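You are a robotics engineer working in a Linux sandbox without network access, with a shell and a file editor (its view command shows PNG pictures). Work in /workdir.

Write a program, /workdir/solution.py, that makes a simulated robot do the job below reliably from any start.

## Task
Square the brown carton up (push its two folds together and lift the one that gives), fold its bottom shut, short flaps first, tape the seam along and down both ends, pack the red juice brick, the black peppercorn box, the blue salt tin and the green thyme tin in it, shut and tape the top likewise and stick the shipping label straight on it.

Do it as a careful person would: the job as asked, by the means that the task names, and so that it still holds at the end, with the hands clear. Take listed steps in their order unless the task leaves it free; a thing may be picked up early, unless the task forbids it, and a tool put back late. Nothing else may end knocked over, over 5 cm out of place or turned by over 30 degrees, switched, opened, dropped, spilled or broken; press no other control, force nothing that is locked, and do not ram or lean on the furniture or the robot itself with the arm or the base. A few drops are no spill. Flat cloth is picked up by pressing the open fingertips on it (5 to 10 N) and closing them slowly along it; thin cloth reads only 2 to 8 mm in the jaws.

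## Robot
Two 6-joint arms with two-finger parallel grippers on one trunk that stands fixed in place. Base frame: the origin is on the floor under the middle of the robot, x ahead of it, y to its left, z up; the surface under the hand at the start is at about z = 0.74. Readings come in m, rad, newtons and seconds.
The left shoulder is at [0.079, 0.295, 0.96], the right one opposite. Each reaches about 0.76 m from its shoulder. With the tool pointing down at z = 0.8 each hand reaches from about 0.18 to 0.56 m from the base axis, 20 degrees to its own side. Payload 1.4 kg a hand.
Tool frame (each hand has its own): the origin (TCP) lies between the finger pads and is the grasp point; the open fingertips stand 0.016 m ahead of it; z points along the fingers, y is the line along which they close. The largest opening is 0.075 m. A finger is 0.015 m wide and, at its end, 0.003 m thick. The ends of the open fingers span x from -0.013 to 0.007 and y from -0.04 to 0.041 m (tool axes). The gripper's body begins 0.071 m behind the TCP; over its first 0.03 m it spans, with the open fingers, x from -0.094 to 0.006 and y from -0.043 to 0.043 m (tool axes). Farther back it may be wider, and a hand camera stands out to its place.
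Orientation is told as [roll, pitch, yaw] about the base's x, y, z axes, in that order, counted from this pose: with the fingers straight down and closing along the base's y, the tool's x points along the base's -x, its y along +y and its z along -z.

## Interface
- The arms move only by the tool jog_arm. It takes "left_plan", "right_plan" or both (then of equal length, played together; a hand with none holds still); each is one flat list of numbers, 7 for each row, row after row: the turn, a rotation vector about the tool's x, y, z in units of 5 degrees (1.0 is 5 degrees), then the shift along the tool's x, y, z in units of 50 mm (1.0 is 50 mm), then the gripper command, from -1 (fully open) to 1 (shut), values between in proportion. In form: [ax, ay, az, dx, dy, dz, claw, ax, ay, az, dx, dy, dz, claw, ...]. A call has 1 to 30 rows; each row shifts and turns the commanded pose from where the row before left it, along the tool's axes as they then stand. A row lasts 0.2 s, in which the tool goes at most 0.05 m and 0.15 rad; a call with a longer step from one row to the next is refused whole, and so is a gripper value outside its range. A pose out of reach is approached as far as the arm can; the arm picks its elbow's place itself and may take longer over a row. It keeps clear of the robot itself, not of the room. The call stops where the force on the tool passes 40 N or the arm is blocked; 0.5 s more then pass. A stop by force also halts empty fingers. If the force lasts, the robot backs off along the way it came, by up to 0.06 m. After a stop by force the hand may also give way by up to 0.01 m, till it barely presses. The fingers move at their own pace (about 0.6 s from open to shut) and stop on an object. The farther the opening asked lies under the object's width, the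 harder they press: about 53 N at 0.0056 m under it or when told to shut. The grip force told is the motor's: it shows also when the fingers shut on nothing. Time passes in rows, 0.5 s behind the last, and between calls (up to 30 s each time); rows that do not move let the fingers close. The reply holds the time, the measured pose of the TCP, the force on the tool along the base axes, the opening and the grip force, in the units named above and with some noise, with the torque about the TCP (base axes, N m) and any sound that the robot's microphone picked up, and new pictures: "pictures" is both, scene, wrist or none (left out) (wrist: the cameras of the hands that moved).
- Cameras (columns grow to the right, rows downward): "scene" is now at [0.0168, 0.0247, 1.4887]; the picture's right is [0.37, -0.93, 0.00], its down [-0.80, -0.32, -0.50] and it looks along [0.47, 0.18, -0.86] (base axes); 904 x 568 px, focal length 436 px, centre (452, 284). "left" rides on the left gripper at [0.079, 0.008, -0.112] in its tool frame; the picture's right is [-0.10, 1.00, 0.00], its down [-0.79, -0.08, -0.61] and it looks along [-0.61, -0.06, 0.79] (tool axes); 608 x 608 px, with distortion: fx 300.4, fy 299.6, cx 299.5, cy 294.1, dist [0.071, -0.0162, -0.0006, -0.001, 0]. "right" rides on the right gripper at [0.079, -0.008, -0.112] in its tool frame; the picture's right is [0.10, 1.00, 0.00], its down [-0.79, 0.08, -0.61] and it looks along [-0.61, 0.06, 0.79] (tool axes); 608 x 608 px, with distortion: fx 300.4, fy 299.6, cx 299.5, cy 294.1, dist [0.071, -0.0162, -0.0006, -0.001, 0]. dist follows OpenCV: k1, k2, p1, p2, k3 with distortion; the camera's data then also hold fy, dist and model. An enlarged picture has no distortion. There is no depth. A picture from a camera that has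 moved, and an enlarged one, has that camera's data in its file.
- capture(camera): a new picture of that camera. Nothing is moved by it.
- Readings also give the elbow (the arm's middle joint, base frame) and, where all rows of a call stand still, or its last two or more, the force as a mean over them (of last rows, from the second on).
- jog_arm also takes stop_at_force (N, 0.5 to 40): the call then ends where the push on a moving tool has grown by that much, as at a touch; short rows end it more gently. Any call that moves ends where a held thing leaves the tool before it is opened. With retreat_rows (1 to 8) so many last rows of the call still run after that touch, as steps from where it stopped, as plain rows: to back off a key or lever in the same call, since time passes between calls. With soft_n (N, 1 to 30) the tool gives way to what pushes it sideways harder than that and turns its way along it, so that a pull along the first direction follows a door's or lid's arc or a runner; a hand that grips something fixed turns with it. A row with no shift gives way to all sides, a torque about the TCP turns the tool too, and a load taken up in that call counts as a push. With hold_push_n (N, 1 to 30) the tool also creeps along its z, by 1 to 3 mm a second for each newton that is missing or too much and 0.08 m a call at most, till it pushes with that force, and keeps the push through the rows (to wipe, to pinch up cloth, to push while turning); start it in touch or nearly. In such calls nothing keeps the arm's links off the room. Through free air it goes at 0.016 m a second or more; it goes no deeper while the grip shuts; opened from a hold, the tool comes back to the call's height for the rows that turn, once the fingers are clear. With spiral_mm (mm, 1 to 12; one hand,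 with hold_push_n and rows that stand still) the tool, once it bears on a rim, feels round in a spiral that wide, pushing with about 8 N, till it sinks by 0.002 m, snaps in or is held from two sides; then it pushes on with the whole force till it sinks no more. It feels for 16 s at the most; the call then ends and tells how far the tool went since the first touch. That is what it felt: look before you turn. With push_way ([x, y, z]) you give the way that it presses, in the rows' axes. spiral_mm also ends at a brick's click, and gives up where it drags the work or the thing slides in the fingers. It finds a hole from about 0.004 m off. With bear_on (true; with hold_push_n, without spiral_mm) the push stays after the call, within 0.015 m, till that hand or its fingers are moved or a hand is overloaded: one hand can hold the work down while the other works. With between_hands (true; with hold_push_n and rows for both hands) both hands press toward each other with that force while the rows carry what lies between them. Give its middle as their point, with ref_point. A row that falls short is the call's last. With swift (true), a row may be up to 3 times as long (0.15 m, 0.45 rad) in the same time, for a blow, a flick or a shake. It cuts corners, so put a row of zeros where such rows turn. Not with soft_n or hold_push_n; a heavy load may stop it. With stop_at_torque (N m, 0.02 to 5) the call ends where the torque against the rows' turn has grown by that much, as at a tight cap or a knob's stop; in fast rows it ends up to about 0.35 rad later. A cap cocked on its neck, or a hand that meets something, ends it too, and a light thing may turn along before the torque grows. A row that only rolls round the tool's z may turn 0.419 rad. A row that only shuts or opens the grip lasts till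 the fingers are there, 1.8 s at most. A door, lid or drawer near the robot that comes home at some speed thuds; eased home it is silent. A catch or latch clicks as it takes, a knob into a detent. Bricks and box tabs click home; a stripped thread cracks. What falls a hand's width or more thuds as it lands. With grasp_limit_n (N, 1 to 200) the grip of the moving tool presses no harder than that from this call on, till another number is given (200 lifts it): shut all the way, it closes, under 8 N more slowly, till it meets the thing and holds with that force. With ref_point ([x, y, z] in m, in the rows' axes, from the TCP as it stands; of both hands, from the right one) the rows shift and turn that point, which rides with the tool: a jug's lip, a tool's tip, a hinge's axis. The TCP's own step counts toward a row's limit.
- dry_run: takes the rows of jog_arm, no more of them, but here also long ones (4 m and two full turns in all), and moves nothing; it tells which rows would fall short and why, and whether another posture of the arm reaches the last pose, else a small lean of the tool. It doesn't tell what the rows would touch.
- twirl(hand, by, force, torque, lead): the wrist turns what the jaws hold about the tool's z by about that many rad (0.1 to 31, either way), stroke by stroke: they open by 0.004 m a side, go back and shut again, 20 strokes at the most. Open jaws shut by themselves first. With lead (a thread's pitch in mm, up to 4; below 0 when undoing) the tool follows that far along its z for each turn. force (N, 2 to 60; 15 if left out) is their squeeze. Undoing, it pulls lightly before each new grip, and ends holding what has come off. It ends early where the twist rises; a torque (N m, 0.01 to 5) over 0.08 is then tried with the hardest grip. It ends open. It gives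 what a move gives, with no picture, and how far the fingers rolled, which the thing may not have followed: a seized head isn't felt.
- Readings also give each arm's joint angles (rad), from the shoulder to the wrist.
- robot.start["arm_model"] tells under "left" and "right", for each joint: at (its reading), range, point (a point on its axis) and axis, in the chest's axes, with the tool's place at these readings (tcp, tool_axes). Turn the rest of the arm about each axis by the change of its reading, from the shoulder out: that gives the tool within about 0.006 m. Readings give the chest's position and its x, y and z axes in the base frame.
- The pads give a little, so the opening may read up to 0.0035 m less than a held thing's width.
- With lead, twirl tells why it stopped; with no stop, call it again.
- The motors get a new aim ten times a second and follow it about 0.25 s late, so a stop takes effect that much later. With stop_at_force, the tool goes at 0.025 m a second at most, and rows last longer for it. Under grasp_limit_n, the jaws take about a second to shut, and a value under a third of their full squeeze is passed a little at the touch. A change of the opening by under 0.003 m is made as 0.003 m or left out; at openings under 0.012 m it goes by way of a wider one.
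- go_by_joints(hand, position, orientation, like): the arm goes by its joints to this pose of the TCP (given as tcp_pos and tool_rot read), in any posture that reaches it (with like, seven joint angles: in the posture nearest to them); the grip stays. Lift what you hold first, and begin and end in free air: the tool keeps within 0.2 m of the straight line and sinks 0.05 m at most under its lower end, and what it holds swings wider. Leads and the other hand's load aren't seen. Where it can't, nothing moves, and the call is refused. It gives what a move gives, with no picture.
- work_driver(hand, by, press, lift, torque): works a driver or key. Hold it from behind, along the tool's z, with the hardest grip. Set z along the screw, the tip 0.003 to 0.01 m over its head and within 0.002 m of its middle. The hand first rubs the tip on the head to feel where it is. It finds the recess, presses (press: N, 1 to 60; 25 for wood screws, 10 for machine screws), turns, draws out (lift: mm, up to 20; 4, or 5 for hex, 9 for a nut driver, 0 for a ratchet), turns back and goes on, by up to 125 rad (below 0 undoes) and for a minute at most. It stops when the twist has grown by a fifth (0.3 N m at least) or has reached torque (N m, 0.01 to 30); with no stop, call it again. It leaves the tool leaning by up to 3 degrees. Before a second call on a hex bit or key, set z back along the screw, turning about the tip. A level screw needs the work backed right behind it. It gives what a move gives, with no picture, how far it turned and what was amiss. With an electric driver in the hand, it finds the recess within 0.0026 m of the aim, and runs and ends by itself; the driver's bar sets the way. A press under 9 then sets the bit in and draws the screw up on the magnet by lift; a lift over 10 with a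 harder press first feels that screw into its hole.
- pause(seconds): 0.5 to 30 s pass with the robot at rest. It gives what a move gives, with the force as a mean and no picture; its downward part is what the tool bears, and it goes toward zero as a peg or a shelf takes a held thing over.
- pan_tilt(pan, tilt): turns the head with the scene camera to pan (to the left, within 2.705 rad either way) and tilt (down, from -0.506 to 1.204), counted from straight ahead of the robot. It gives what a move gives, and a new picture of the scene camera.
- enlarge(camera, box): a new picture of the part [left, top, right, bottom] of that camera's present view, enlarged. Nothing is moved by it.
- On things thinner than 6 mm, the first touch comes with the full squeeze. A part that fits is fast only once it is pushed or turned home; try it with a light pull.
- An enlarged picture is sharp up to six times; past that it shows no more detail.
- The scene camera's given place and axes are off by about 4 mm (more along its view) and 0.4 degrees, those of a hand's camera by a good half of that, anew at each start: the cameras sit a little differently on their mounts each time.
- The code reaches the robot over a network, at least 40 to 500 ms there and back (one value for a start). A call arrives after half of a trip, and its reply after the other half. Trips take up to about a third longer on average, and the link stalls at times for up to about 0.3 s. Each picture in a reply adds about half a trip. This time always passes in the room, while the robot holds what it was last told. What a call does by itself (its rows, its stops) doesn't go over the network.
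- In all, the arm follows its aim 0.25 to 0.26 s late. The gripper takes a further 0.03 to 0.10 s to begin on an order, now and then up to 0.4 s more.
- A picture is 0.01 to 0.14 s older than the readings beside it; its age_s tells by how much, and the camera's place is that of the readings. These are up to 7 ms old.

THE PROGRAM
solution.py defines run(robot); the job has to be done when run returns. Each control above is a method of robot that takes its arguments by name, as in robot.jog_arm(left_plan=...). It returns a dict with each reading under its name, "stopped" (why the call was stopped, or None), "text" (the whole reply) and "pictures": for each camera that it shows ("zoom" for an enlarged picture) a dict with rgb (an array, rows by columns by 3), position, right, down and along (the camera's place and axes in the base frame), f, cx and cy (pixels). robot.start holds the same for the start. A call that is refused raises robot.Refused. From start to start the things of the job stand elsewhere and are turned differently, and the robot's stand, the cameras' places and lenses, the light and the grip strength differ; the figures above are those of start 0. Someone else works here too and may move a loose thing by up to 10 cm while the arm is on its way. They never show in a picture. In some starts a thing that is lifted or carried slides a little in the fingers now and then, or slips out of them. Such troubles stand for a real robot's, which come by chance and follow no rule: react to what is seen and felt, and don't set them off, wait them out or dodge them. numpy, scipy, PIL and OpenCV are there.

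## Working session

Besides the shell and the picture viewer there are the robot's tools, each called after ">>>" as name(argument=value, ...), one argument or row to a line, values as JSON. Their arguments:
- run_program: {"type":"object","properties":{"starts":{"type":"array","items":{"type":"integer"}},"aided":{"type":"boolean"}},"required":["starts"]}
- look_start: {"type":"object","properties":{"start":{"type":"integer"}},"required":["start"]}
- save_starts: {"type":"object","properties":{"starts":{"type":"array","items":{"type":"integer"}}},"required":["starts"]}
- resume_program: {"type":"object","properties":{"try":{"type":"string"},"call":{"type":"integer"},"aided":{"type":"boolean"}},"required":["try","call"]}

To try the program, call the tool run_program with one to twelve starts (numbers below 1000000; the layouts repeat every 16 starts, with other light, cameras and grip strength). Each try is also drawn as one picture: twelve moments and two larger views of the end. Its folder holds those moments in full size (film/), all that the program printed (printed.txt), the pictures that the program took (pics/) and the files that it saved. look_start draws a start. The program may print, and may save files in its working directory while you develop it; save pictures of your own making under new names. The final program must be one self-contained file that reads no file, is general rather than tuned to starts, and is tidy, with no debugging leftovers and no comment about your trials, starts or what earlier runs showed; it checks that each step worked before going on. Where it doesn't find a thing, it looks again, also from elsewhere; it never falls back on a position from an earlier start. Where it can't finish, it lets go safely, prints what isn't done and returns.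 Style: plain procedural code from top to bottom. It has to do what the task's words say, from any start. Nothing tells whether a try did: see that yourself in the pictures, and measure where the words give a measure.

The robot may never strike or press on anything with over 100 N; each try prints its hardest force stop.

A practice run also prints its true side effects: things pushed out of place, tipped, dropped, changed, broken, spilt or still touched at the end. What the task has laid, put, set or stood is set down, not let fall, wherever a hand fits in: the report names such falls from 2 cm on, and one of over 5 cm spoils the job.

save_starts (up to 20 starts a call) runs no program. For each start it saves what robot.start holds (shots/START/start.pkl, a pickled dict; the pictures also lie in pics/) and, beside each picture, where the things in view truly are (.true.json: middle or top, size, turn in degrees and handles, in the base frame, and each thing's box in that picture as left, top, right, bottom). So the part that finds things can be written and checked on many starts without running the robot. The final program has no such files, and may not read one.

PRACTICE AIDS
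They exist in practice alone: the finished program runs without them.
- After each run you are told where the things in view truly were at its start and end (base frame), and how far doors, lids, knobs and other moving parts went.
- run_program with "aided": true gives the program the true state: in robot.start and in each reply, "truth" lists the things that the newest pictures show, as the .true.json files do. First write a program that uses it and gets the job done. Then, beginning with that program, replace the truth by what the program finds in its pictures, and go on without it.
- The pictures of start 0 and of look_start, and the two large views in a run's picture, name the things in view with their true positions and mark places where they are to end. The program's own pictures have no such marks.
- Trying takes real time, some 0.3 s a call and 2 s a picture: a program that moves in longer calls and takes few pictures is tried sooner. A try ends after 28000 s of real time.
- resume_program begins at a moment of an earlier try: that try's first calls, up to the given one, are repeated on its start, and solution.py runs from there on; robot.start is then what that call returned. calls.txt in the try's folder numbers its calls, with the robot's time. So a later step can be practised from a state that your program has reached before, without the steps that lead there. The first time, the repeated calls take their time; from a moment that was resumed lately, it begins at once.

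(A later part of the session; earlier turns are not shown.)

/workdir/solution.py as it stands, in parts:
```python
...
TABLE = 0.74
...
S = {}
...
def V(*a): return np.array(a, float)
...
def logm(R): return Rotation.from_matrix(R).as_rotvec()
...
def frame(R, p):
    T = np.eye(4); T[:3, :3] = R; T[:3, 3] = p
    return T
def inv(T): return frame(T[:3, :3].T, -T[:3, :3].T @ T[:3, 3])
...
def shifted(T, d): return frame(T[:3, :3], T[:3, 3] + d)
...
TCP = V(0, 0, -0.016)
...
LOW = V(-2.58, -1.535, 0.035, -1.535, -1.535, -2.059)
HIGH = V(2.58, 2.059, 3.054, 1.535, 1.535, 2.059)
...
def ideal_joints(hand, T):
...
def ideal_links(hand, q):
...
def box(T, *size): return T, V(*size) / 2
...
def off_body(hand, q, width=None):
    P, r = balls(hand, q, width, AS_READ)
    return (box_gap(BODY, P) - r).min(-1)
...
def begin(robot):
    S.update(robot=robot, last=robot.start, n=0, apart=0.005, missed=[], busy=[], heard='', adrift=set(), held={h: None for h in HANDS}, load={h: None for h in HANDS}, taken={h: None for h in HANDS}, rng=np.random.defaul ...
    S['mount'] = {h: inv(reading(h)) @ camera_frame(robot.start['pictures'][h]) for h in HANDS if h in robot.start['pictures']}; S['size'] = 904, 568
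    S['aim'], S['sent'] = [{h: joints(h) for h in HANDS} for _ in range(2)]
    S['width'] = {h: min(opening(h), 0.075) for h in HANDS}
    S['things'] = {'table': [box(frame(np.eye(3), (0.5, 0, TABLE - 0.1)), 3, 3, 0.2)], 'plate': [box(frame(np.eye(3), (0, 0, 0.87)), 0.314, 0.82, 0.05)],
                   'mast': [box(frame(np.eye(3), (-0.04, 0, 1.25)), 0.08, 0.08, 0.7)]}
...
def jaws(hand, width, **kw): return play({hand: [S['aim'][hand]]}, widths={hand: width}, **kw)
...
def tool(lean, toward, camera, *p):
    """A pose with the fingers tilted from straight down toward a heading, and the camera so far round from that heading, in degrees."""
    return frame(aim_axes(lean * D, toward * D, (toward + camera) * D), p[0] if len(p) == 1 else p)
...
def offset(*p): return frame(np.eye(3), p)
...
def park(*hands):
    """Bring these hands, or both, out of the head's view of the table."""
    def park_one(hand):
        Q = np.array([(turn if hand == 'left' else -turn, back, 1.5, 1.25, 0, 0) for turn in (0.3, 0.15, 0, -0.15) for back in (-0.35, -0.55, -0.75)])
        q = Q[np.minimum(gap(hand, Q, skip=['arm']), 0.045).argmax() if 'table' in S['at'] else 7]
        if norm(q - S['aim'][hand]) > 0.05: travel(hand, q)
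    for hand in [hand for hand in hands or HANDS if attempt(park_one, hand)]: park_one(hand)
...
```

```bash
cd /workdir && sed -n 1976,2081p runs/120_start194/log.txt | grep -v -E "^(left_|lef|sync|   ft|!!)" | cut -c1-200 | head -70; grep -n "LABEL =\|FEEDER =\|'label':" src/*.py | cut -c1-420; ls runs/120_start194/pics | tail -12
```

```text
#1084 t=1911.2 l p=[ 0.6175 -0.1868  0.8277] F=[ 0.2 -0.2 -0.1] o=0.0120
#1085 t=1912.6 r p=[ 0.3167 -0.3725  1.1348] F=[ 0.  -0.1  0. ] o=0.0668
  chose left [1, 0] 0.005 {}
#1086 t=1914.2 l p=[ 0.5749 -0.1584  0.8481] F=[-2.4  2.8  2.7] o=0.0120
#1087 t=1918.4 l p=[0.2778 0.3663 1.1827] F=[-2.1 -1.1  1.4] o=0.0120
  shares [0.79 0.79]
  == measured 0.79 front wall err [-1.  0. -0.] K [ 0.429 -0.188  0.795] long axis 147.6 skew 88.0 [[90, 90, 90, 90], [90, 90, 90, 90]]
   T  ([0.469, -0.122, 0.795], -32.0, 90) bbf:90 btf:90 ftf:90 ltf:90 lw:87 rtf:90 rw:87
  label lies 0.0 [-0.003 -0.001  0.   ] 0.6
STEP lay_label 1091 1919
  at label 1.00 [ 0.672 -0.211  0.815] -30 err [-2  0  0] 0.4
  search 0.89 price 0.00
  chose left [60] 0.0089 {'reach': ((0.09), 1, [-0.7, 1.4, 0.6, 0.0, 0.1, -1.7])}
  chose left [62] 0.006 {}
#1093 t=1926.0 l p=[ 0.5979 -0.1631  0.8171] F=[ 4.  -4.2 -3. ] o=0.0300
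#1094 t=1926.9 l p=[ 0.5971 -0.1687  0.817 ] F=[ 4.9 -5.2 -3.6] o=0.0300
#1095 t=1927.9 l p=[ 0.5972 -0.1688  0.8155] F=[ 4.5 -5.  -3.4] o=0.0300
  at label 1.00 [ 0.672 -0.211  0.815] -30 err [-2  0  0] 0.5
#1097 t=1930.0 l p=[ 0.6309 -0.1915  0.8186] F=[ 5.8 -5.6 -3.4] o=0.0301
#1098 t=1930.9 l p=[ 0.6311 -0.1915  0.8186] F=[ 9.1 -8.6 -5.1] o=0.0301
#1099 t=1931.9 l p=[ 0.6311 -0.1915  0.8187] F=[ 9.2 -8.6 -5.1] o=0.0302
#1100 t=1933.0 l p=[ 0.6271 -0.189   0.81  ] F=[10.5 -9.4 -5.5] o=0.0094
#1101 t=1935.3 l p=[ 0.6187 -0.1847  0.869 ] F=[-17.7  18.3  13. ] o=0.0000 stopped in row 7 (left hand): the held thing left the tool; the commanded pose is now the measured one
#1102 t=1936.9 l p=[ 0.6111 -0.1776  0.8996] F=[-3.1  3.2  1.9] o=0.0000
   label lifted (array([ 0.219,  0.079, -0.036]), 2, 0, [0.815, 0.816]) tip [0.148 0.074 0.048] [-3.1  3.2  1.9] 0.0
#1103 t=1939.4 l p=[ 0.4261 -0.1473  0.9205] F=[-3.7  4.3  3.4] o=0.0000
#1105 t=1941.3 l p=[ 0.4246 -0.1461  0.9261] F=[-3.6  4.3  3.4] o=0.0000
#1106 t=1942.2 l p=[ 0.4229 -0.1458  0.9264] F=[-3.   3.5  2.9] o=0.0000
   label above (array([ 0.219,  0.079, -0.036]), 2, 0, [0.815, 0.816]) tip [-0.028  0.     0.075] [-3.   3.5  2.9] 0.0
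  at label 1.00 [ 0.672 -0.211  0.815] -30 err [-2  0  0] 0.5
TROUBLE the label has stayed on its feeder
#1109 t=1944.5 l p=[ 0.4229 -0.145   0.925 ] F=[-0.3  0.4  0.1] o=0.0120
#1110 t=1945.6 r p=[ 0.3167 -0.3725  1.1348] F=[0. 0. 0.] o=0.0748
#1111 t=1949.5 l p=[0.2769 0.3671 1.1853] F=[-0.9 -0.6  0.8] o=0.0120
  shares [0.78 0.78]
  == measured 0.78 front wall err [-1.  0. -0.] K [ 0.429 -0.188  0.795] long axis 147.6 skew 88.0 [[90, 90, 90, 90], [90, 90, 90, 90]]
   T  ([0.469, -0.122, 0.795], -32.0, 90) bbf:90 btf:90 ftf:90 ltf:90 lw:87 rtf:90 rw:87
  label lies 0.0 [ 0. -0.  0.] -0.0
STEP lay_label 1114 1950
  at label 1.00 [ 0.672 -0.211  0.815] -30 err [-2  0  0] 0.5
  search 0.87 price 0.00
  chose left [60] 0.0087 {'reach': ((0.09), 1, [-0.7, 1.4, 0.6, 0.0, 0.1, -1.7])}
  chose left [62] 0.006 {}
#1116 t=1956.2 l p=[ 0.5954 -0.1652  0.816 ] F=[ 4.7 -4.4 -3.2] o=0.0300
#1117 t=1957.2 l p=[ 0.5988 -0.1697  0.8205] F=[ 5.8 -5.5 -3.9] o=0.0300
#1118 t=1958.1 l p=[ 0.5982 -0.1689  0.8142] F=[ 3.9 -3.5 -2.8] o=0.0300
  at label 1.00 [ 0.672 -0.211  0.815] -30 err [-2  0  0] 0.5
#1120 t=1960.4 l p=[ 0.6311 -0.1912  0.8186] F=[ 5.7 -5.4 -3.4] o=0.0301
#1121 t=1961.4 l p=[ 0.6317 -0.1914  0.8187] F=[ 9.6 -8.9 -5.3] o=0.0302
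#1122 t=1962.3 l p=[ 0.6316 -0.1913  0.8185] F=[ 9.8 -8.9 -5.3] o=0.0302
#1123 t=1963.7 l p=[ 0.6283 -0.1901  0.8102] F=[10.2 -8.9 -4.9] o=0.0094
#1124 t=1965.9 l p=[ 0.6189 -0.1841  0.8633] F=[-15.7  16.3  13.4] o=0.0000 stopped in row 6 (left hand): the held thing left the tool; the commanded pose is now the measured one
#1125 t=1967.5 l p=[ 0.6105 -0.1771  0.8971] F=[-2.8  3.1  2. ] o=0.0000
   label lifted (array([ 0.22 ,  0.079, -0.036]), 3, 0, [0.815, 0.816]) tip [0.147 0.074 0.046] [-2.8  3.1  2. ] 0.0
#1126 t=1969.7 l p=[ 0.4271 -0.1469  0.9195] F=[-5.9  6.6  4. ] o=0.0000
#1128 t=1971.6 l p=[ 0.4241 -0.1462  0.9256] F=[-4.1  4.7  3. ] o=0.0000
#1129 t=1972.5 l p=[ 0.4231 -0.1466  0.9266] F=[-3.8  4.4  2.8] o=0.0000
   label above (array([ 0.22 ,  0.079, -0.036]), 3, 0, [0.815, 0.816]) tip [-0.027 -0.001  0.075] [-3.8  4.4  2.8] 0.0
  at label 1.00 [ 0.673 -0.212  0.815] -29 err [-2  0  0] -0.4
TROUBLE the label has stayed on its feeder
#1132 t=1975.3 l p=[ 0.4234 -0.1462  0.926 ] F=[-0.1  0.1  0.2] o=0.0120
#1133 t=1976.3 r p=[ 0.3167 -0.3725  1.1347] F=[0. 0. 0.] o=0.0748
#1134 t=1980.2 l p=[0.2767 0.3663 1.185 ] F=[-0.7 -0.9  0.7] o=0.0120
  shares [0.78 0.78]
  == measured 0.78 front wall err [-1.  0. -0.] K [ 0.429 -0.188  0.795] long axis 147.6 skew 88.0 [[90, 90, 90, 90], [90, 90, 90, 90]]
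   T  ([0.469, -0.122, 0.795], -32.0, 90) bbf:90 btf:90 ftf:90 ltf:90 lw:87 rtf:90 rw:87
  label lies 0.0 [-0.004  0.     0.   ] -1.4
TROUBLE the label has stayed on its feeder
#1139 t=1983.3 l p=[0.2764 0.3665 1.1853] F=[-0.1  0.1 -0. ] o=0.0240
#1140 t=1984.2 r p=[ 0.3167 -0.3725  1.1347] F=[0. 0. 0.] o=0.0748
src/c_find.py:3:LABEL = V(0.114, 0.076)
src/c_find.py:30:         'label': ('white', 0.075, [box(np.eye(4), *LABEL, 0)], solids([box(np.eye(4), *LABEL, 0.0005)]), np.arange(-60, 61, 8), [FEEDER, PEEL_BAR, box(offset(-0.045, 0, 0), 0.024, 0.08, 0.004)]),
src/c_find.py:103:SEEN = {'table': 0.45, 'leaflet': 0.5, 'carton': 0.4, 'label': 0.7, 'gun': 0.75}
src/z_dev.py:47:    t=TR.get({'gun': 'red tape gun', 'label': 'shipping label', 'carton': 'brown carton'}.get(name, name))
951_zoom.json
951_zoom.png
952_scene.json
952_scene.png
983_zoom.json
983_zoom.png
984_scene.json
984_scene.png
988_zoom.json
988_zoom.png
989_scene.json
989_scene.png
```

```bash
cd /workdir && cat fd.py; python fd.py 120 200 232 216 201 217 233 194 210 2>&1 | cut -c1-210; grep -n "^FEEDER\|^PEEL_BAR\|^SHEET\|^TOP" src/*.py | cut -c1-250
```

```text
import sys,re,glob,numpy as np
for s in sys.argv[2:]:
    out=[];home=None;ch=''
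    for l in open('runs/%s_start%s/log.txt'%(sys.argv[1],s)):
        m=re.match(r'  at label +([\d.]+)? +\[ *(\S+) +(\S+) .*?\] (-?\d+) err \[ *(\S+) +(\S+) .*\] (\S+)',l)
        if m:
            p=np.array([float(m[2])-int(m[5])/1e3,float(m[3])-int(m[6])/1e3]);a=int(m[4])-float(m[7])
            if home is None: home=p,np.radians(a)
            d=p-home[0];c,n=np.cos(home[1]),np.sin(home[1]);t='(%d,%d,%d)'%(1e3*(c*d[0]+n*d[1]),1e3*(-n*d[0]+c*d[1]),a-np.degrees(home[1]))
            if not out or not out[-1].startswith('('): out.append(t)
        if l.startswith('  chose'): ch=re.sub(r'[ \[\]]','',l.split('[')[1].split(']')[0])
        if l.startswith('  shove label'): out.append(l.split()[2][0]+':'+ch)
        if l.startswith('BEGIN putting the feeder'): out.append('\n   BACK')
        if l.startswith('TROUBLE') and out and out[-1][1]==':': out[-1]+='!'
    print(s,' '.join(out))
200 (0,0,0) r:45,45,0,1.35 (26,-2,4) r:-20,15,0,0.7! (34,-100,10) r:-20,0,0,0.7! (38,-182,4) r:-20,0,0,1 (42,-284,4) r:30,45,0,1 (52,-398,5) 
   BACK (52,-398,5) r:30,15,0,1 (46,-254,0) r:55,0,0,1 (32,-112,-32) r:45,0,0,0.7 (34,-98,-33) r:55,15,180,0.7 (44,-34,-39) r:55,15,180,0.7 (44,-31,-40) r:55,15,180,0.7 (45,-26,-41) r:55,15,180,0.7 (46,-21,-42)
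232 (0,0,0) r:45,45,0,1.35 (36,-2,6) r:-20,45,0,1 (46,-71,25) r:0,45,0,0.7 (37,-184,6) r:-20,0,0,0.7 (36,-320,32) r:-10,0,180,1.35 (45,-362,36) r:0,0,180,1.35 (45,-366,36) r:0,0,180,1.35 (47,-371,37) r:45,30,0,
216 (0,0,0) r:30,30,0,1.35 (26,0,2) r:-20,15,0,0.7! (30,-69,8) r:-20,0,0,0.7! (36,-157,4) r:-20,0,0,1 (39,-264,2) r:30,45,0,1 (51,-421,11)
201 (0,0,0) r:55,0,0,1 (25,0,1) r:-20,15,0,0.7! (32,-76,7) r:-20,0,0,0.7! (38,-164,4) r:-20,0,0,1 (39,-269,4) r:30,45,0,1 (53,-397,6)
217 (0,0,0) r:55,0,0,1 (30,0,0) r:-20,15,0,0.7! (31,-68,8) r:-20,0,0,0.7! (36,-82,2) r:-20,0,0,0.7! (37,-149,3) r:-20,0,0,1! (40,-247,4) r:30,45,0,1 (57,-395,13)
233 (0,0,0) r:55,0,0,1 (30,0,0) r:-20,15,0,0.7! (32,-67,8) r:-20,0,0,0.7 (38,-169,3) r:-20,0,0,1 (39,-280,3) r:30,45,0,1 (44,-352,2)
194 (0,0,0) r:55,0,180,1.35 (31,11,6) r:55,0,180,0.7 (31,34,7) 
   BACK (31,34,7)
210 (0,0,0) r:55,0,180,1.35 (4,-1,2) r:55,0,180,1.35 (37,-5,11) r:55,0,180,1.35 (34,9,7) r:55,0,180,0.7 (33,17,7) r:55,0,180,0.7 (31,25,5)
src/c_find.py:22:TOP = box(offset(0, 0, -0.012), 0.7, 0.95, 0.024)
src/c_find.py:24:FEEDER, PEEL_BAR = box(offset(0.032, 0, -0.0375), 0.104, 0.12, 0.075), box(offset(-0.026, 0, -0.004), 0.014, 0.1, 0.008)
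src/c_find.py:26:SHEET = box(offset(0, -WIDTH / 2, 0.005), HEIGHT + 2 * FLAP, LENGTH + WIDTH, 0.01)
```

```bash
cd /workdir && f=runs/120_start232/log.txt; n=$(grep -n "shove label" $f | sed -n 4p | cut -d: -f1); sed -n "$((n-3)),$((n+62))p" $f | grep -v "^   T" | cut -c1-140 | awk '/^#/{p=$0; sub(/ o=.*/,"",p); next} /lag/{print p, $0; next} {print}'; f=runs/120_start200/log.txt; n=$(grep -n "shove label" $f | sed -n 7p | cut -d: -f1); sed -n "$((n-3)),$((n+45))p" $f | grep -v "^   T" | cut -c1-140 | awk '/^#/{p=$0; sub(/ o=.*/,"",p); next} /lag/{print p, $0; next} {print}'
```

```text
  at label 0.12 [ 0.371 -0.3    0.815] -16 err [-20  -1   0] 22.7
  search -0.02 price 0.00
  chose right [-20, 0, 0, 0.7] -0.0001 {'carton': ((0.002), 2)}
  shove label right [-0.121 -0.088  0.   ] -0.0
#227 t=392.0 r p=[ 0.4771 -0.2722  0.7588] F=[-5.2 -2.8  3.8]     lag [-0.014  0.004  0.007] 0.7 0.02
#228 t=393.6 r p=[ 0.4679 -0.2763  0.7726] F=[-6.  -6.1  0. ]     lag [ 0.014  0.001 -0.006] 0.7 0.03
#229 t=394.6 r p=[ 0.467  -0.2764  0.7726] F=[-6.9 -7.   0.3]     lag [ 0.013  0.002 -0.006] 0.82 0.04
#230 t=395.6 r p=[ 0.4644 -0.2783  0.7733] F=[-7.6 -7.7 -0.2]     lag [ 0.01   0.002 -0.007] 0.94 0.06
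#231 t=396.6 r p=[ 0.4588 -0.2815  0.7743] F=[-7.7 -8.1 -1.5]     lag [ 0.004  0.004 -0.008] 1.06 0.08
#232 t=398.3 r p=[ 0.4425 -0.2959  0.78  ] F=[-8.2 -9.7 -3.2]     lag [ 0.019 -0.    -0.014] 1.06 0.08
#233 t=399.3 r p=[ 0.4377 -0.2992  0.7797] F=[-8.7 -9.7 -3.8]     lag [ 0.013  0.001 -0.013] 1.18 0.08
#234 t=400.3 r p=[ 0.4313 -0.3035  0.7793] F=[-8.6 -9.8 -4.8]     lag [ 0.006  0.002 -0.013] 1.3 0.1
#235 t=401.2 r p=[ 0.4309 -0.3039  0.7792] F=[-8.8 -9.9 -4.8]     lag [ 0.005  0.002 -0.013] 1.42 0.11
#236 t=402.8 r p=[ 0.4035 -0.3224  0.7766] F=[-10.  -11.4  -3.2]     lag [ 0.01   0.003 -0.01 ] 1.42 0.13
#237 t=404.4 r p=[ 0.3682 -0.3495  0.7727] F=[ -9.5 -10.9  -2.5]     lag [ 0.003  0.003 -0.006] 1.42 0.14
       l [-0.529  0.601 -0.284] [-0.4  0.5  0.4] r [-0.005  0.003 -0.005] [14.4 -1.  -2.6]
  at label 0.15 [ 0.279 -0.391  0.815] -37 err [-15   3   0] -24.6
  at label 0.08 [ 0.28  -0.388  0.815] -36 err [-14   6   0] -23.6
  at label 0.12 [ 0.29  -0.392  0.815] -31 err [-4  2  0] -18.7
  hunt label 1.0
  at label  [ 0.294 -0.393  0.815] -12 err [0 1 0] 0.1
  at label 0.99 [ 0.293 -0.393  0.815] -12 err [-1  1  0] -0.1
  search 0.66 price 0.21
  chose right [-10, 0, 180, 1.35] 0.0026 {'reach': ((0.03), 1, [-0.3, 0.4, 2.2, 0.5, 0.2, 2.0]), 'carton': ((0.003), 2)}
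  shove label right [-0.06 -0.05  0.  ] 0.7
#251 t=429.2 r p=[ 0.3834 -0.341   0.7899] F=[-3.4 -4.5 -0.1]     lag [-0.005  0.007  0.001] 0.7 0.04
#252 t=430.9 r p=[ 0.3709 -0.3528  0.8047] F=[-4.4 -8.  -5.1]     lag [ 0.017  0.004 -0.014] 0.7 0.07
#253 t=431.7 r p=[ 0.3701 -0.3534  0.8046] F=[-5.  -8.9 -5. ]     lag [ 0.016  0.005 -0.014] 0.82 0.1
#254 t=432.5 r p=[ 0.3692 -0.3547  0.8052] F=[-5.3 -9.6 -5.7]     lag [ 0.015  0.004 -0.015] 0.94 0.13
#255 t=433.3 r p=[ 0.369  -0.355   0.8051] F=[ -6.2 -10.7  -5.3]     lag [ 0.014  0.004 -0.015] 1.06 0.15
#256 t=434.1 r p=[ 0.3687 -0.3551  0.8051] F=[ -6.9 -11.8  -5.1]     lag [ 0.014  0.004 -0.015] 1.18 0.18
#257 t=435.1 r p=[ 0.3683 -0.3554  0.8051] F=[ -7.8 -12.9  -4.8]     lag [ 0.014  0.004 -0.015] 1.3 0.2
#258 t=436.1 r p=[ 0.3666 -0.3576  0.8054] F=[ -7.9 -13.1  -5.6]     lag [ 0.011  0.004 -0.015] 1.42 0.23
  at label 0.87 [ 0.347 -0.353  0.815] -46 err [0 0 0] 0.1
  search 1 price 0.00
  chose right [55, 0, 0, 1] 0.004 {}
  shove label right [0.073 0.131 0.   ] 1.0
#1297 t=2133.8 r p=[ 0.3327 -0.4266  0.7885] F=[ 8.   5.8 -2. ]     lag [-0.004 -0.008 -0.011] 0.7 -0.05
#1298 t=2135.3 r p=[ 0.3495 -0.4155  0.7795] F=[16.1 13.  -2.9]     lag [ 0.012  0.006 -0.002] 0.7 -0.02
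#1299 t=2136.3 r p=[ 0.3516 -0.4092  0.7805] F=[11.8 11.8 -0.6]     lag [ 0.006  0.003 -0.003] 0.82 0.0
#1300 t=2137.1 r p=[ 0.3531 -0.4046  0.7832] F=[ 9.6 11.3  0.5]     lag [ 0.002  0.001 -0.006] 0.94 0.0
#1301 t=2138.9 r p=[ 0.3678 -0.375   0.7812] F=[15.4 14.3 -1.4]     lag [ 0.006  0.    -0.004] 0.94 0.01
#1302 t=2139.6 r p=[ 0.3699 -0.3698  0.785 ] F=[13.3 13.  -0.4]     lag [ 0.001 -0.002 -0.007] 1.06 -0.01
#1303 t=2141.2 r p=[ 0.3886 -0.3357  0.7867] F=[12.6 12.7 -0.2]     lag [ 0.    -0.003 -0.009] 1.06 -0.02
#1304 t=2142.8 r p=[ 0.4072 -0.304   0.7883] F=[12.4 13.7 -0.6]     lag [ 0.001 -0.002 -0.011] 1.06 -0.03
       l [ 0.553 -0.594  0.027] [-1.1  3.1 -1.4] r [ 0.009 -0.002 -0.007] [10.1 -0.8 15.5]
  at label 0.17 [ 0.423 -0.225  0.815] -52 err [-15  18   0] 26.0
  at label 0.10 [ 0.417 -0.224  0.815] -46 err [-21  19   0] 32.2
  at label 0.29 [ 0.434 -0.225  0.815] -72 err [-4 18  0] 6.2
  search 0.98 price 0.30
  chose right [45, 0, 0, 0.7] 0.0039 {}
  shove label right [0.027 0.042 0.   ] 1.0
#1316 t=2166.2 r p=[ 0.4005 -0.328   0.7844] F=[ 6.2  3.7 -2. ]     lag [-0.012 -0.01  -0.018] 0.7 -0.06
#1317 t=2167.6 r p=[ 0.4093 -0.308   0.7838] F=[10.9  5.6 -4. ]     lag [-0.008 -0.013 -0.018] 0.7 -0.14
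#1318 t=2169.0 r p=[ 0.4177 -0.2993  0.7723] F=[15.2 10.1 -4.6]     lag [ 0.004 -0.008 -0.006] 0.7 -0.19
#1319 t=2169.8 r p=[ 0.4193 -0.2984  0.7728] F=[14.9  9.9 -3.3]     lag [ 0.003 -0.008 -0.007] 0.82 -0.24
```

```bash
cd /workdir && cat src/c_find.py
```

```text
# ---- the things, and where they are
LENGTH, WIDTH, HEIGHT, FLAP, BOARD = 0.21, 0.15, 0.106, 0.0755, 0.0035
LABEL = V(0.114, 0.076)
ITEMS = {'red juice brick': V(0.085, 0.048, 0.036), 'blue salt tin': V(0.052, 0.052, 0.04), 'green thyme tin': V(0.046, 0.046, 0.038), 'black peppercorn box': V(0.068, 0.044, 0.03)}
def offset(*p): return frame(np.eye(3), p)
def panels(K, skew=np.pi / 2, flaps=np.zeros((2, 4))):
    """The carton's boards as boxes: 4 walls (front, left, back, right), their bottom flaps, their top flaps."""
    d = V(-np.cos(skew), np.sin(skew), 0) * WIDTH / 2
    ring = [-X * LENGTH / 2 - d, X * LENGTH / 2 - d, X * LENGTH / 2 + d, -X * LENGTH / 2 + d]
    walls, lids = [], [[], []]
    for i in range(4):
        p, q = ring[i], ring[(i + 1) % 4]; u = unit(q - p); out = V(u[1], -u[0], 0); mid = (p + q + out * BOARD) / 2; h = HEIGHT / 2 - 0.004 * (i % 2)
        walls.append(box(K @ frame(np.transpose([u, Z, out]), mid), norm(q - p), 2 * h, BOARD))
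        for end, up in enumerate((-1, 1)):
            c, s = np.cos(flaps[end][i]), np.sin(flaps[end][i]); v = c * up * Z - s * out
            lids[end].append(box(K @ frame(np.transpose([u, v, c * up * out + s * Z]), mid + up * h * Z + v * FLAP / 2), norm(q - p) - 0.006, FLAP, BOARD))
    return walls + lids[0] + lids[1]
def lying(C, skew):
    """The frame of the carton lying on its front wall. C is that wall's frame: x toward the top flaps, y toward the left fold."""
    R = C[:3, [1, 2, 0]]
    return frame(R, C[:3, 3] + BOARD * Z + R @ V(-np.cos(skew), np.sin(skew), 0) * WIDTH / 2)
TOP = box(offset(0, 0, -0.012), 0.7, 0.95, 0.024)
LEAFLET = box(frame(ry(-60 * D), (0.076, 0, 0.132)), 0.305, 0.42, 0.003)
FEEDER, PEEL_BAR = box(offset(0.032, 0, -0.0375), 0.104, 0.12, 0.075), box(offset(-0.026, 0, -0.004), 0.014, 0.1, 0.008)
ROLL, HANDLE = box(offset(0.0345, 0.0075, 0), 0.108, 0.108, 0.048), box(offset(-0.089, -0.017, 0), 0.125, 0.019, 0.028)
SHEET = box(offset(0, -WIDTH / 2, 0.005), HEIGHT + 2 * FLAP, LENGTH + WIDTH, 0.01)
# For each kind: its colour, its height, its plates to scan for, its bodies, the turns to try, its obstacles.
KINDS = {'table': ('grey', 0, [TOP], solids([TOP]), np.arange(-60, 61, 2.5), [box(offset(0, 0, -0.1), 4, 4, 0.2), box(offset(0, 0.625, 0), 4, 0.3, 4), box(offset(0.5, 0, 0), 0.3, 4, 4), box(offset(0, -1.005, 0), 0.7, 1, 0.085)]),
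         'leaflet': ('white', 0, [LEAFLET], solids([LEAFLET]), np.arange(-30, 31, 5), [LEAFLET, box(offset(0.14, 0, 0.08), 0.1, 0.42, 0.16)]),
         'label': ('white', 0.075, [box(np.eye(4), *LABEL, 0)], solids([box(np.eye(4), *LABEL, 0.0005)]), np.arange(-60, 61, 8), [FEEDER, PEEL_BAR, box(offset(-0.045, 0, 0), 0.024, 0.08, 0.004)]),
         'gun': ('brown', 0.029, [ROLL, HANDLE], solids([ROLL], CYLINDER) + solids([HANDLE]), np.arange(0, 360, 6),
                 [box(offset(0.0345, 0.0075, 0), 0.11, 0.11, 0.058), box(offset(0.12, -0.03, 0), 0.07, 0.065, 0.058), box(offset(-0.09, -0.017, 0), 0.13, 0.024, 0.034)]),
         'carton': ('brown', 0, [SHEET], solids(panels(lying(np.eye(4), 2 * D), 2 * D)), np.arange(-90, 90, 4), [SHEET])}
def item_kinds(name):
    """The ways in which an item can rest on the table, the upright one first."""
    colour, size = name.split()[0], ITEMS[name]; round_ = name.endswith('tin')
    for R in (np.eye(3), rx(90 * D), ry(90 * D))[:3 - round_]:
        whole = box(np.eye(4), *np.abs(R @ size)); turns = [0] if round_ and R[2, 2] > 0.5 else np.arange(0, 180, 15)
        yield colour, whole[1][2], [whole], solids([box(frame(R, 0 * Z), *size)], CYLINDER if round_ else CORNERS), np.array(turns), [whole]
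def set_thing(name, T, kind=None):
    S['kind'][name] = kind = kind or S['kind'][name]; S['at'][name] = T = T if len(kind[4]) > 1 else offset(*T[:3, 3]); S['things'][name] = [(T @ B, half) for B, half in kind[5]]
def slots_show(pics, C):
    """How dark the slots between the flat carton's flaps are, if it lies in this frame."""
    lines = at(C, np.array([[(x * side, LENGTH / 2 - WIDTH + y, 0.012) for y in np.arange(-0.012, 0.0121, 0.001)] for x in np.arange(0.065, 0.12, 0.005) for side in (1, -1)]))
    light = np.vstack([sample(np.where(pic['hidden'], np.nan, tone(pic, 'white')), pixel(pic, lines), np.nan) for pic in pics])
    return np.nansum(np.median(light, 1) - light.min(1)) / max(np.isfinite(light).all(1).sum(), 1)
def without_others(name, pics):
    """These pictures with the other things hidden that stand up from the table."""
    others = [b for n in S['at'] if n not in (name, 'table') for b in solids(S['things'][n])]
    return [dict(pic, hidden=pic['hidden'] | paint(pic, others)) for pic in pics]
def kinds(name): return list(item_kinds(name)) if name in ITEMS else [KINDS[name]]
def likely(kind, pics, T, half):
    """The few frames in this rectangle where a thing of this kind is most likely to be, and how far off they may be."""
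    colour, height, plates, _, turns, _ = kind; margin = np.clip(max(half[1] for _, half in plates) / 8, 0.009, 0.02)
    return scan(pics, colour, plates, spread_over(frame(T[:3, :3], V(*T[:2, 3], TABLE + height)), half, margin), turns * D + heading(T[:3, 0]), margin), margin
def shown(pic, bodies, T):
    """The share of these bodies' corners that is in plain view in this frame."""
    return 1 - sample(pic['hidden'], pixel(pic, np.vstack([at(T @ B, points) for B, points in bodies])), 1).mean()
def find(name, pics, T, half):
    """Search this rectangle for a thing: its frame, the share of its outline that is seen to fit, and its kind."""
    best = None, 0, None; pics = without_others(name, pics); half_turn = frame(rz(np.pi), -WIDTH * Y)
    doubts = {'carton': [half_turn], 'table': [offset(-0.05, 0, 0), offset(0.05, 0, 0)], 'leaflet': [offset(-0.09, 0, 0)]}.get(name, [])
    for kind in kinds(name):
        frames, margin = likely(kind, pics, T, half)
        for G, slack in itertools.product(frames + [G @ T for G in frames for T in doubts], (1.3 * margin, 2.2 * margin)):
            G, share = refine(pics, kind[0], kind[3], G, slack)
            if name == 'gun': share *= min(1, 0.6 + max(shown(pic, kind[3], G) for pic in pics))
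            if share > best[1] + 0.2 * (kind is not best[2]) and (name != 'carton' or slots_show(pics, G) > slots_show(pics, G @ half_turn)): best = G, share, kind
    return best
def views(hand, point, near, far, count=100000):
    """Free postures in which the hand's camera sees this point from between these distances."""
    Q = S['rng'].uniform(LOW + V(0.5, 0.7, 0.6, 0.1, 0.15, 0.1), HIGH - V(0.9, 0.6, 0.3, 0.1, 0.15, 0.1), (count, 6))
    T = fk(hand, Q) @ S['mount'][hand]; v = point - T[:, :3, 3]; d = norm(v); v = unit(v)
    ok = (d > near) & (d < far) & (dot(v, T[:, :3, 2]) > np.cos(26 * D)) & (v[:, 2] < -0.55) & (dot(v, T[:, :3, 1]) < 0.1)
    ok &= np.min([box_gap(S['things']['plate'][0], point - v * d[:, None] * t) for t in np.linspace(0.2, 1, 9)], 0) > 0.03; Q = Q[ok]
    return Q[gap(hand, Q) > 0.05]
def look_at(point):
    """A picture of this point from the nearer hand's camera, clear of the fingers, or none."""
    hand = min(HANDS, key=lambda hand: norm(point - BASE[hand])); Q = views(hand, point, 0.25, 0.45)
    if not len(Q): return []
    T = fk(hand, Q) @ S['mount'][hand]; v = unit(point - T[:, :3, 3])
    travel(hand, Q[(norm(Q - S['aim'][hand]) * 0.1 + v[:, 2] + 1.5 * dot(v, T[:, :3, 1])).argmin()], 0.075, room=0.04)
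    pic = look(hand); park(hand)
    return [pic]
def park(*hands):
    """Bring these hands, or both, out of the head's view of the table."""
    def park_one(hand):
        Q = np.array([(turn if hand == 'left' else -turn, back, 1.5, 1.25, 0, 0) for turn in (0.3, 0.15, 0, -0.15) for back in (-0.35, -0.55, -0.75)])
        q = Q[np.minimum(gap(hand, Q, skip=['arm']), 0.045).argmax() if 'table' in S['at'] else 7]
        if norm(q - S['aim'][hand]) > 0.05: travel(hand, q)
    for hand in [hand for hand in hands or HANDS if attempt(park_one, hand)]: park_one(hand)
def looks(pics):
    """These pictures, then pictures with the head turned, then pictures of the table from the hands."""
    yield list(pics) or [look('scene')]
    park(); yield [turn_head(S['pan'] + turn, 1.1) for turn in (0.6, -0.6)] + [turn_head(S['pan'])]
    for x, y in ((-0.15, -0.3), (-0.2, 0.3), (0.1, -0.1), (-0.2, 0), (0.1, 0.3)) * ('table' in S['at']):
        pics = look_at(at(S['at']['table'], x, y, 0))
        if pics: yield pics
def middle_of(name):
    """The middle of a thing, and how far it reaches from there."""
    P = np.vstack([at(T, points) for T, points in solids(S['things'][name])]); middle = (P.min(0) + P.max(0)) / 2
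    return middle, norm(P - middle).max()
SEEN = {'table': 0.45, 'leaflet': 0.5, 'carton': 0.4, 'label': 0.7, 'gun': 0.75}
def hunt(name, pics=()):
    """Search for a thing all over the table; a small one is made sure of in a close-up."""
    T, half = (S['at']['table'], TOP[1] - 0.03) if name != 'table' and 'table' in S['at'] else (place(0.45, -0.15, 0), V(0.35, 0.4))
    for pics in looks(pics):
        for G in likely(kinds(name)[0], without_others(name, pics), T, half)[0] if name in (*ITEMS, 'gun') and 'q' not in pics[0] else [None]:
            G, share, kind = find(name, pics, T, half) if G is None else find(name, [close_up(G[:3, 3], 0.1 if name in ITEMS else 0.18)], G, V(0.036, 0.036))
            if share > 0.3 and ('q' in pics[0] or name in (*ITEMS, 'gun') and share < SEEN.get(name, 0.6)):
                again = find(name, look_at(G[:3, 3]) or pics, G, V(0.08, 0.08))
                if not 0.3 < again[1] < share or norm((again[0] - G)[:3, 3]) > 0.02: G, share, kind = again
            P('  hunt', name, round(share, 2))  # dev
            if share > SEEN.get(name, 0.6):
                versus(name, G)  # dev
                return set_thing(name, G, kind)
    raise Failed('the %s is not to be seen' % name)
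def check(name, pics, slack=0.012, part=0.85):
    """Fit a thing near its last place; gives whether it is still there."""
    colour, _, _, bodies, _, _ = S['kind'][name]; T, share = refine(without_others(name, pics), colour, bodies, S['at'][name], slack, part)
    there = share > min(SEEN.get(name, 1), 0.6, part + 0.08)
    if there: set_thing(name, T)
    versus(name, T, '%.2f' % share)  # dev
    draw(pics[0], [[(T @ B, p) for B, p in bodies]], 'fit_%03d_%s.jpg' % (S['n'], name.split()[0]))  # dev
    return there
def in_view(name, pic):
    """Whether little hides a thing's last place in this picture."""
    return shown(without_others(name, [pic])[0], S['kind'][name][3], S['at'][name]) >= 0.75
def watch():
    """Look whether the loose things in view are still in their places, and find those that are not."""
    pic = look('scene'); pic['hidden'] |= paint(pic, solids(S['things']['carton']))
    for name in [name for name in S['at'] if name in (*ITEMS, 'gun') and in_view(name, pic)]:
        colour, _, _, bodies, _, _ = S['kind'][name]; T = S['at'][name]; G, share = refine(without_others(name, [pic]), colour, bodies, T, 0.01, 0.5)
        if share < 0.5 or norm((G - T)[:3, 3]) > 0.008:
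            P('  watch', name, round(share, 2), np.round((G - T)[:3, 3], 3))  # dev
            locate(name)
def locate(name):
    """Measure closely where a thing is, and search for it if it is not at its last place."""
    for _ in range(4):
        middle, size = middle_of(name)
        if check(name, [close_up(middle, size + 0.03)]): return
        pics = look_at(middle)
        if pics and (check(name, pics) or check(name, pics, 0.025)): return
        G, share, kind = find(name, pics, S['at'][name], V(0.04, 0.04)) if pics else (None, 0, None)
        if share > SEEN.get(name, 0.6) + 0.1: return set_thing(name, G, kind)
        hunt(name)
    raise Failed('the %s cannot be made out' % name)
def calibrate_head():
    """Learn how the head's camera sits on its mount, from pictures of the flat carton with the head turned several ways."""
    C = S['at']['carton']; middle = at(C, SHEET[0][:3, 3]); bodies = KINDS['carton'][3]; pics = []
    for turn, tilt in ((0.6, 1.0), (0, 0.75), (-0.6, 1.0), (0, 1.2)):
        turn_head(heading(middle) + turn, tilt); pics.append(close_up(middle, 0.2))
    spread = np.r_[[0.35 * D] * 3, 0.003, 0.003, 0.005, 0.02, 0.02, 0.1]
    x, share = fit_outline(pics, 'brown', lambda x: [(slid(C, x[6:]) @ B, points) for B, points in bodies], np.zeros(9), spread, (24, 12, 6, 4, 4), lambda x, pic: pic['told'] @ nudge(x[:6]))
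    if share > 0.5: S['head'] = x[:6]; set_thing('carton', slid(C, x[6:]))
    P('head', round(share, 2), np.round(x[:3] / D, 2), np.round(x[3:6] * 1e3, 1))  # dev
    turn_head(S['pan'])
    return share > 0.5
ARM_SPREAD = np.r_[V(1, 1, 1, 2.5, 2.5, 2.5) * D, [0.07] * 6, [0.6 * D] * 3, [0.006] * 3, [0.25 * D] * 3, [0.002] * 3]
def calibrate(hand, count=14):
    """Learn where the arm truly stands, from pictures of the flat carton that its camera takes in many postures."""
    C = S['at']['carton']; bodies = [(C @ B, points) for B, points in KINDS['carton'][3]]; mount = S['mount'][hand]
    Q = views(hand, at(C, SHEET[0][:3, 3]), 0.27, 0.42, 300000); stops, pics = list(Q[:1]), []
    while len(stops) < min(count, len(Q)): stops.append(Q[np.min([norm((Q - q) * V(2, 2, 2, 1, 1, 0.7)) for q in stops], 0).argmax()])
    while stops:
        travel(hand, stops.pop(np.argmin([norm(q - S['aim'][hand]) for q in stops])), 0.075, room=0.04); pics.append(look(hand))
    park(hand)
    x, share = fit_outline(pics, 'brown', lambda x: bodies, np.zeros(24), ARM_SPREAD, (40, 40, 24, 12, 6, 4), lambda x, pic: links(hand, pic['q'], x)[0] @ mount @ nudge(x[18:]))
    P('calibrated', hand, len(Q), round(share, 2), np.round(x[:6] / D, 1), np.round(x[6:12], 2), np.round(x[12:15] / D, 1), np.round(x[15:18] * 1e3))  # dev
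    if share > 0.5: S['fix'][hand] = x
    return share > 0.5
def survey():
    """Find the table and all that is on it, and learn the cameras' and the arms' errors."""
    S['pan'] = 0; S['things']['unseen'] = [box(offset(0, 0, TABLE), 3, 3, 0.08)]; park()
    hunt('carton', [turn_head(pan) for pan in (0.5, -0.6, 0)]); S['pan'] = heading(S['at']['carton'][:3, 3]) / 2
    if not any(calibrate_head() or hunt('carton') for _ in range(3)): raise Failed('the head does not agree with its camera')
    pics = [turn_head(S['pan'] + turn) for turn in (0.5, -0.5, 0)]
    for name in ('table', 'leaflet', 'label'): hunt(name, pics)
    for hand in HANDS:
        for attempt in range(3):
            locate('carton'); before = S['at']['carton']; good = calibrate(hand); locate('carton')
            if good and norm((S['at']['carton'] - before)[:3, 3]) < 0.005: break
        else: raise Failed('the %s arm does not agree with its camera' % hand)
    for name in ('gun', *ITEMS): hunt(name)
    del S['things']['unseen']; S['home'] = dict(S['at']); set_carton(lying(S['at']['carton'], 2 * D), 2 * D, np.zeros((2, 4)))
```

```bash
cd /workdir && cat mk.py && cp solution.py sol_keep.py && cat >> solution.py <<'E'
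def run(robot):
    begin(robot); rng = np.random.default_rng(1); out = []
    S['things']['unseen'] = [box(offset(0, 0, TABLE), 3, 3, 0.08)]; park(); del S['things']['unseen']
    for hand, count in (('right', 420), ('left', 160)):
        jaws(hand, 0.05); n = 0; side = 1 if hand == 'left' else -1
        while n < count:
            front = hand == 'left' or rng.random() < 0.7; way = -X if front else Y
            p = V(0.45, side * rng.uniform(-0.15, 0.5), rng.uniform(0.73, 0.86)) if front else V(rng.uniform(-0.08, 0.22), -0.75, rng.uniform(0.73, 0.84))
            T = tool(rng.uniform(0, 50) * rng.random() ** 0.5, rng.uniform(0, 360), rng.uniform(0, 360), p)
            Ts = np.array([shifted(T, way * d) for d in np.arange(0, 0.4, 0.002)]); q, d = ideal_joints(hand, Ts); g = off_body(hand, q, 0.05)
            if g[0] < 0.03 or g.min() > -0.01: continue
            k = np.argmax(g < 0.028); Ts, q, d, g = Ts[k:k + 25], q[k:k + 25], d[k:k + 25], g[k:k + 25]
            if len(Ts) < 25 or np.minimum(q - LOW, HIGH - q).min() < 0.06 or d.max() > 0.5 or q[:, 2].min() < 0.5: continue
            up = ideal_joints(hand, shifted(Ts[0], -0.04 * way + 0.05 * Z))[0]
            if np.minimum(up - LOW, HIGH - up).min() < 0.06: continue
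            Q = np.linspace(S['sent'][hand], up, 6)
            if off_body(hand, np.linspace(Q[0], up, 20), 0.05).min() < 0.03: continue
            F = np.concatenate([ideal_links(hand, Q)[0], Ts]) @ frame(np.eye(3), TCP); step = np.linalg.inv(F[:-1]) @ F[1:]
            plan = np.column_stack([logm(step[:, :3, :3]) / (5 * D), step[:, :3, 3] / 0.05, np.full(len(step), 1 - 0.05 / 0.0375)]).ravel().tolist()
            try: text = robot.dry_run(**{hand + '_plan': plan})['text']
            except robot.Refused as e: text = 'REFUSED ' + str(e)
            out.append((hand, Ts, q, g, text)); n += 1
            if n < 4: print(np.round(g[[0, -1]], 3), text[:700])
    pickle.dump(out, open('probe.pkl', 'wb'))
E
```

```text
import sys,pickle,base64,zlib,glob
files=[a for a in sys.argv[1:] if a.endswith('.py')];rest=[a for a in sys.argv[1:] if not a.endswith('.py')]
src=''.join(open(f).read() for f in files)
if rest:
    d=glob.glob('runs/'+rest[0]+'*')[0];m=pickle.load(open(d+'/marks.pkl','rb'))[rest[1]]
    src+='\nSTATE=%r\n'%((rest[1],base64.b64encode(zlib.compress(m))),);print(d,'call',pickle.loads(m)[0]['n'])
open('solution.py','w').write(src)
```

>>> run_program(
  starts=[8],
  aided=true,
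)

```text
start 8: the program ran to its end; ended at 63 s after 584 calls; force stops 0; side effects: none; picture: runs/121_start8/film.png
truly, at the start (base frame, m): brown carton middle [0.251, -0.18, 0.742], turned -135.0 degrees; red juice brick middle [0.415, -0.086, 0.758], turned 83.0 degrees; brown carton inside top [0.218, -0.147, 0.818], turned -135.0 degrees; black peppercorn box middle [0.42, 0.15, 0.755], turned -49.0 degrees; blue salt tin middle [0.529, -0.017, 0.76], turned 35.0 degrees; green thyme tin middle [0.366, -0.004, 0.759], turned -91.0 degrees; shipping label middle [0.495, -0.142, 0.815], turned -135.0 degrees; brown carton left bottom flap middle [0.21, -0.097, 0.748], turned to 0.0 degrees (shut 90.0, open 0.0); brown carton front bottom flap middle [0.186, -0.116, 0.742], turned to 0.0 degrees (shut 90.0, open 0.0); brown carton left top flap middle [0.334, -0.221, 0.748], turned to 0.0 degrees (shut 90.0, open 0.0); brown carton front top flap middle [0.316, -0.245, 0.742], turned to 0.0 degrees (shut 90.0, open 0.0); brown carton left wall middle [0.272, -0.159, 0.748], turned to 2.0 degrees (shut 90.0, open 0.0); brown carton back top flap middle [0.21, -0.351, 0.751], turned to 0.0 degrees (shut 90.0, open 0.0); brown carton back wall middle [0.145, -0.286, 0.751], turned to 178.0 degrees (shut 90.0, open 0.0); label feeder middle [0.513, -0.16, 0.777], turned -135.0 degrees; brown carton back bottom flap middle [0.08, -0.222, 0.751], turned to 0.0 degrees (shut 90.0, open 0.0)
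truly, at the end (base frame, m): brown carton middle [0.251, -0.18, 0.742], turned -135.0 degrees; red juice brick middle [0.415, -0.086, 0.758], turned 83.0 degrees; brown carton inside top [0.218, -0.147, 0.818], turned -135.0 degrees; black peppercorn box middle [0.42, 0.15, 0.755], turned -49.0 degrees; blue salt tin middle [0.529, -0.017, 0.76], turned 35.0 degrees; green thyme tin middle [0.366, -0.004, 0.759], turned -91.0 degrees; shipping label middle [0.495, -0.142, 0.815], turned -135.0 degrees
truly, parts that move: brown carton left bottom flap turns from 90 (shut) to 0 (open) degrees: 0 at the start, 0 to 0 on the way, 0 at the end; brown carton front bottom flap turns from 90 (shut) to 0 (open) degrees: 0 at the start, 0 to 0 on the way, 0 at the end; brown carton left top flap turns from 90 (shut) to 0 (open) degrees: 0 at the start, 0 to 0 on the way, 0 at the end; brown carton front top flap turns from 90 (shut) to 0 (open) degrees: 0 at the start, 0 to 0 on the way, 0 at the end; brown carton left wall turns from 90 (shut) to 0 (open) degrees: 2 at the start, 2 to 2 on the way, 2 at the end; brown carton back top flap turns from 90 (shut) to 0 (open) degrees: 0 at the start, 0 to 0 on the way, 0 at the end; brown carton back wall turns from 90 (shut) to 0 (open) degrees: 178 at the start, 178 to 178 on the way, 178 at the end; brown carton back bottom flap turns from 90 (shut) to 0 (open) degrees: 0 at the start, 0 to 0 on the way, 0 at the end
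[ 0.027 -0.021] right hand would fall short: row 25, 26, 27, 28, 29, 30 (row 25: the arm would meet the robot's body; short by 0.004 m and 0.0 rad; no clear posture reaches the last pose from here; it does with the tool turned by [0.262, -0.017, -0.017] rad about the base axes)
[ 0.028 -0.013] right hand would fall short: row 22, 23, 24, 25, 26, 27, 28, 29, 30 (row 22: the arm would meet the robot's body; short by 0.004 m and 0.0 rad; no clear posture reaches the last pose from here)
[ 0.027 -0.006] every row is in reach
[ 0.027 -0.013] every row is in reach
[ 0.028 -0.02 ] every row is in reach
[ 0.027 -0.014] left hand would fall short: row 25, 26, 27, 28, 29, 30 (row 25: the arm would meet the robot's body; short by 0.004 m and 0.0 rad; no clear posture reaches the last pose from here; it does with the tool turned by [0.157, 0.489, 0.052] rad about the base axes)
```

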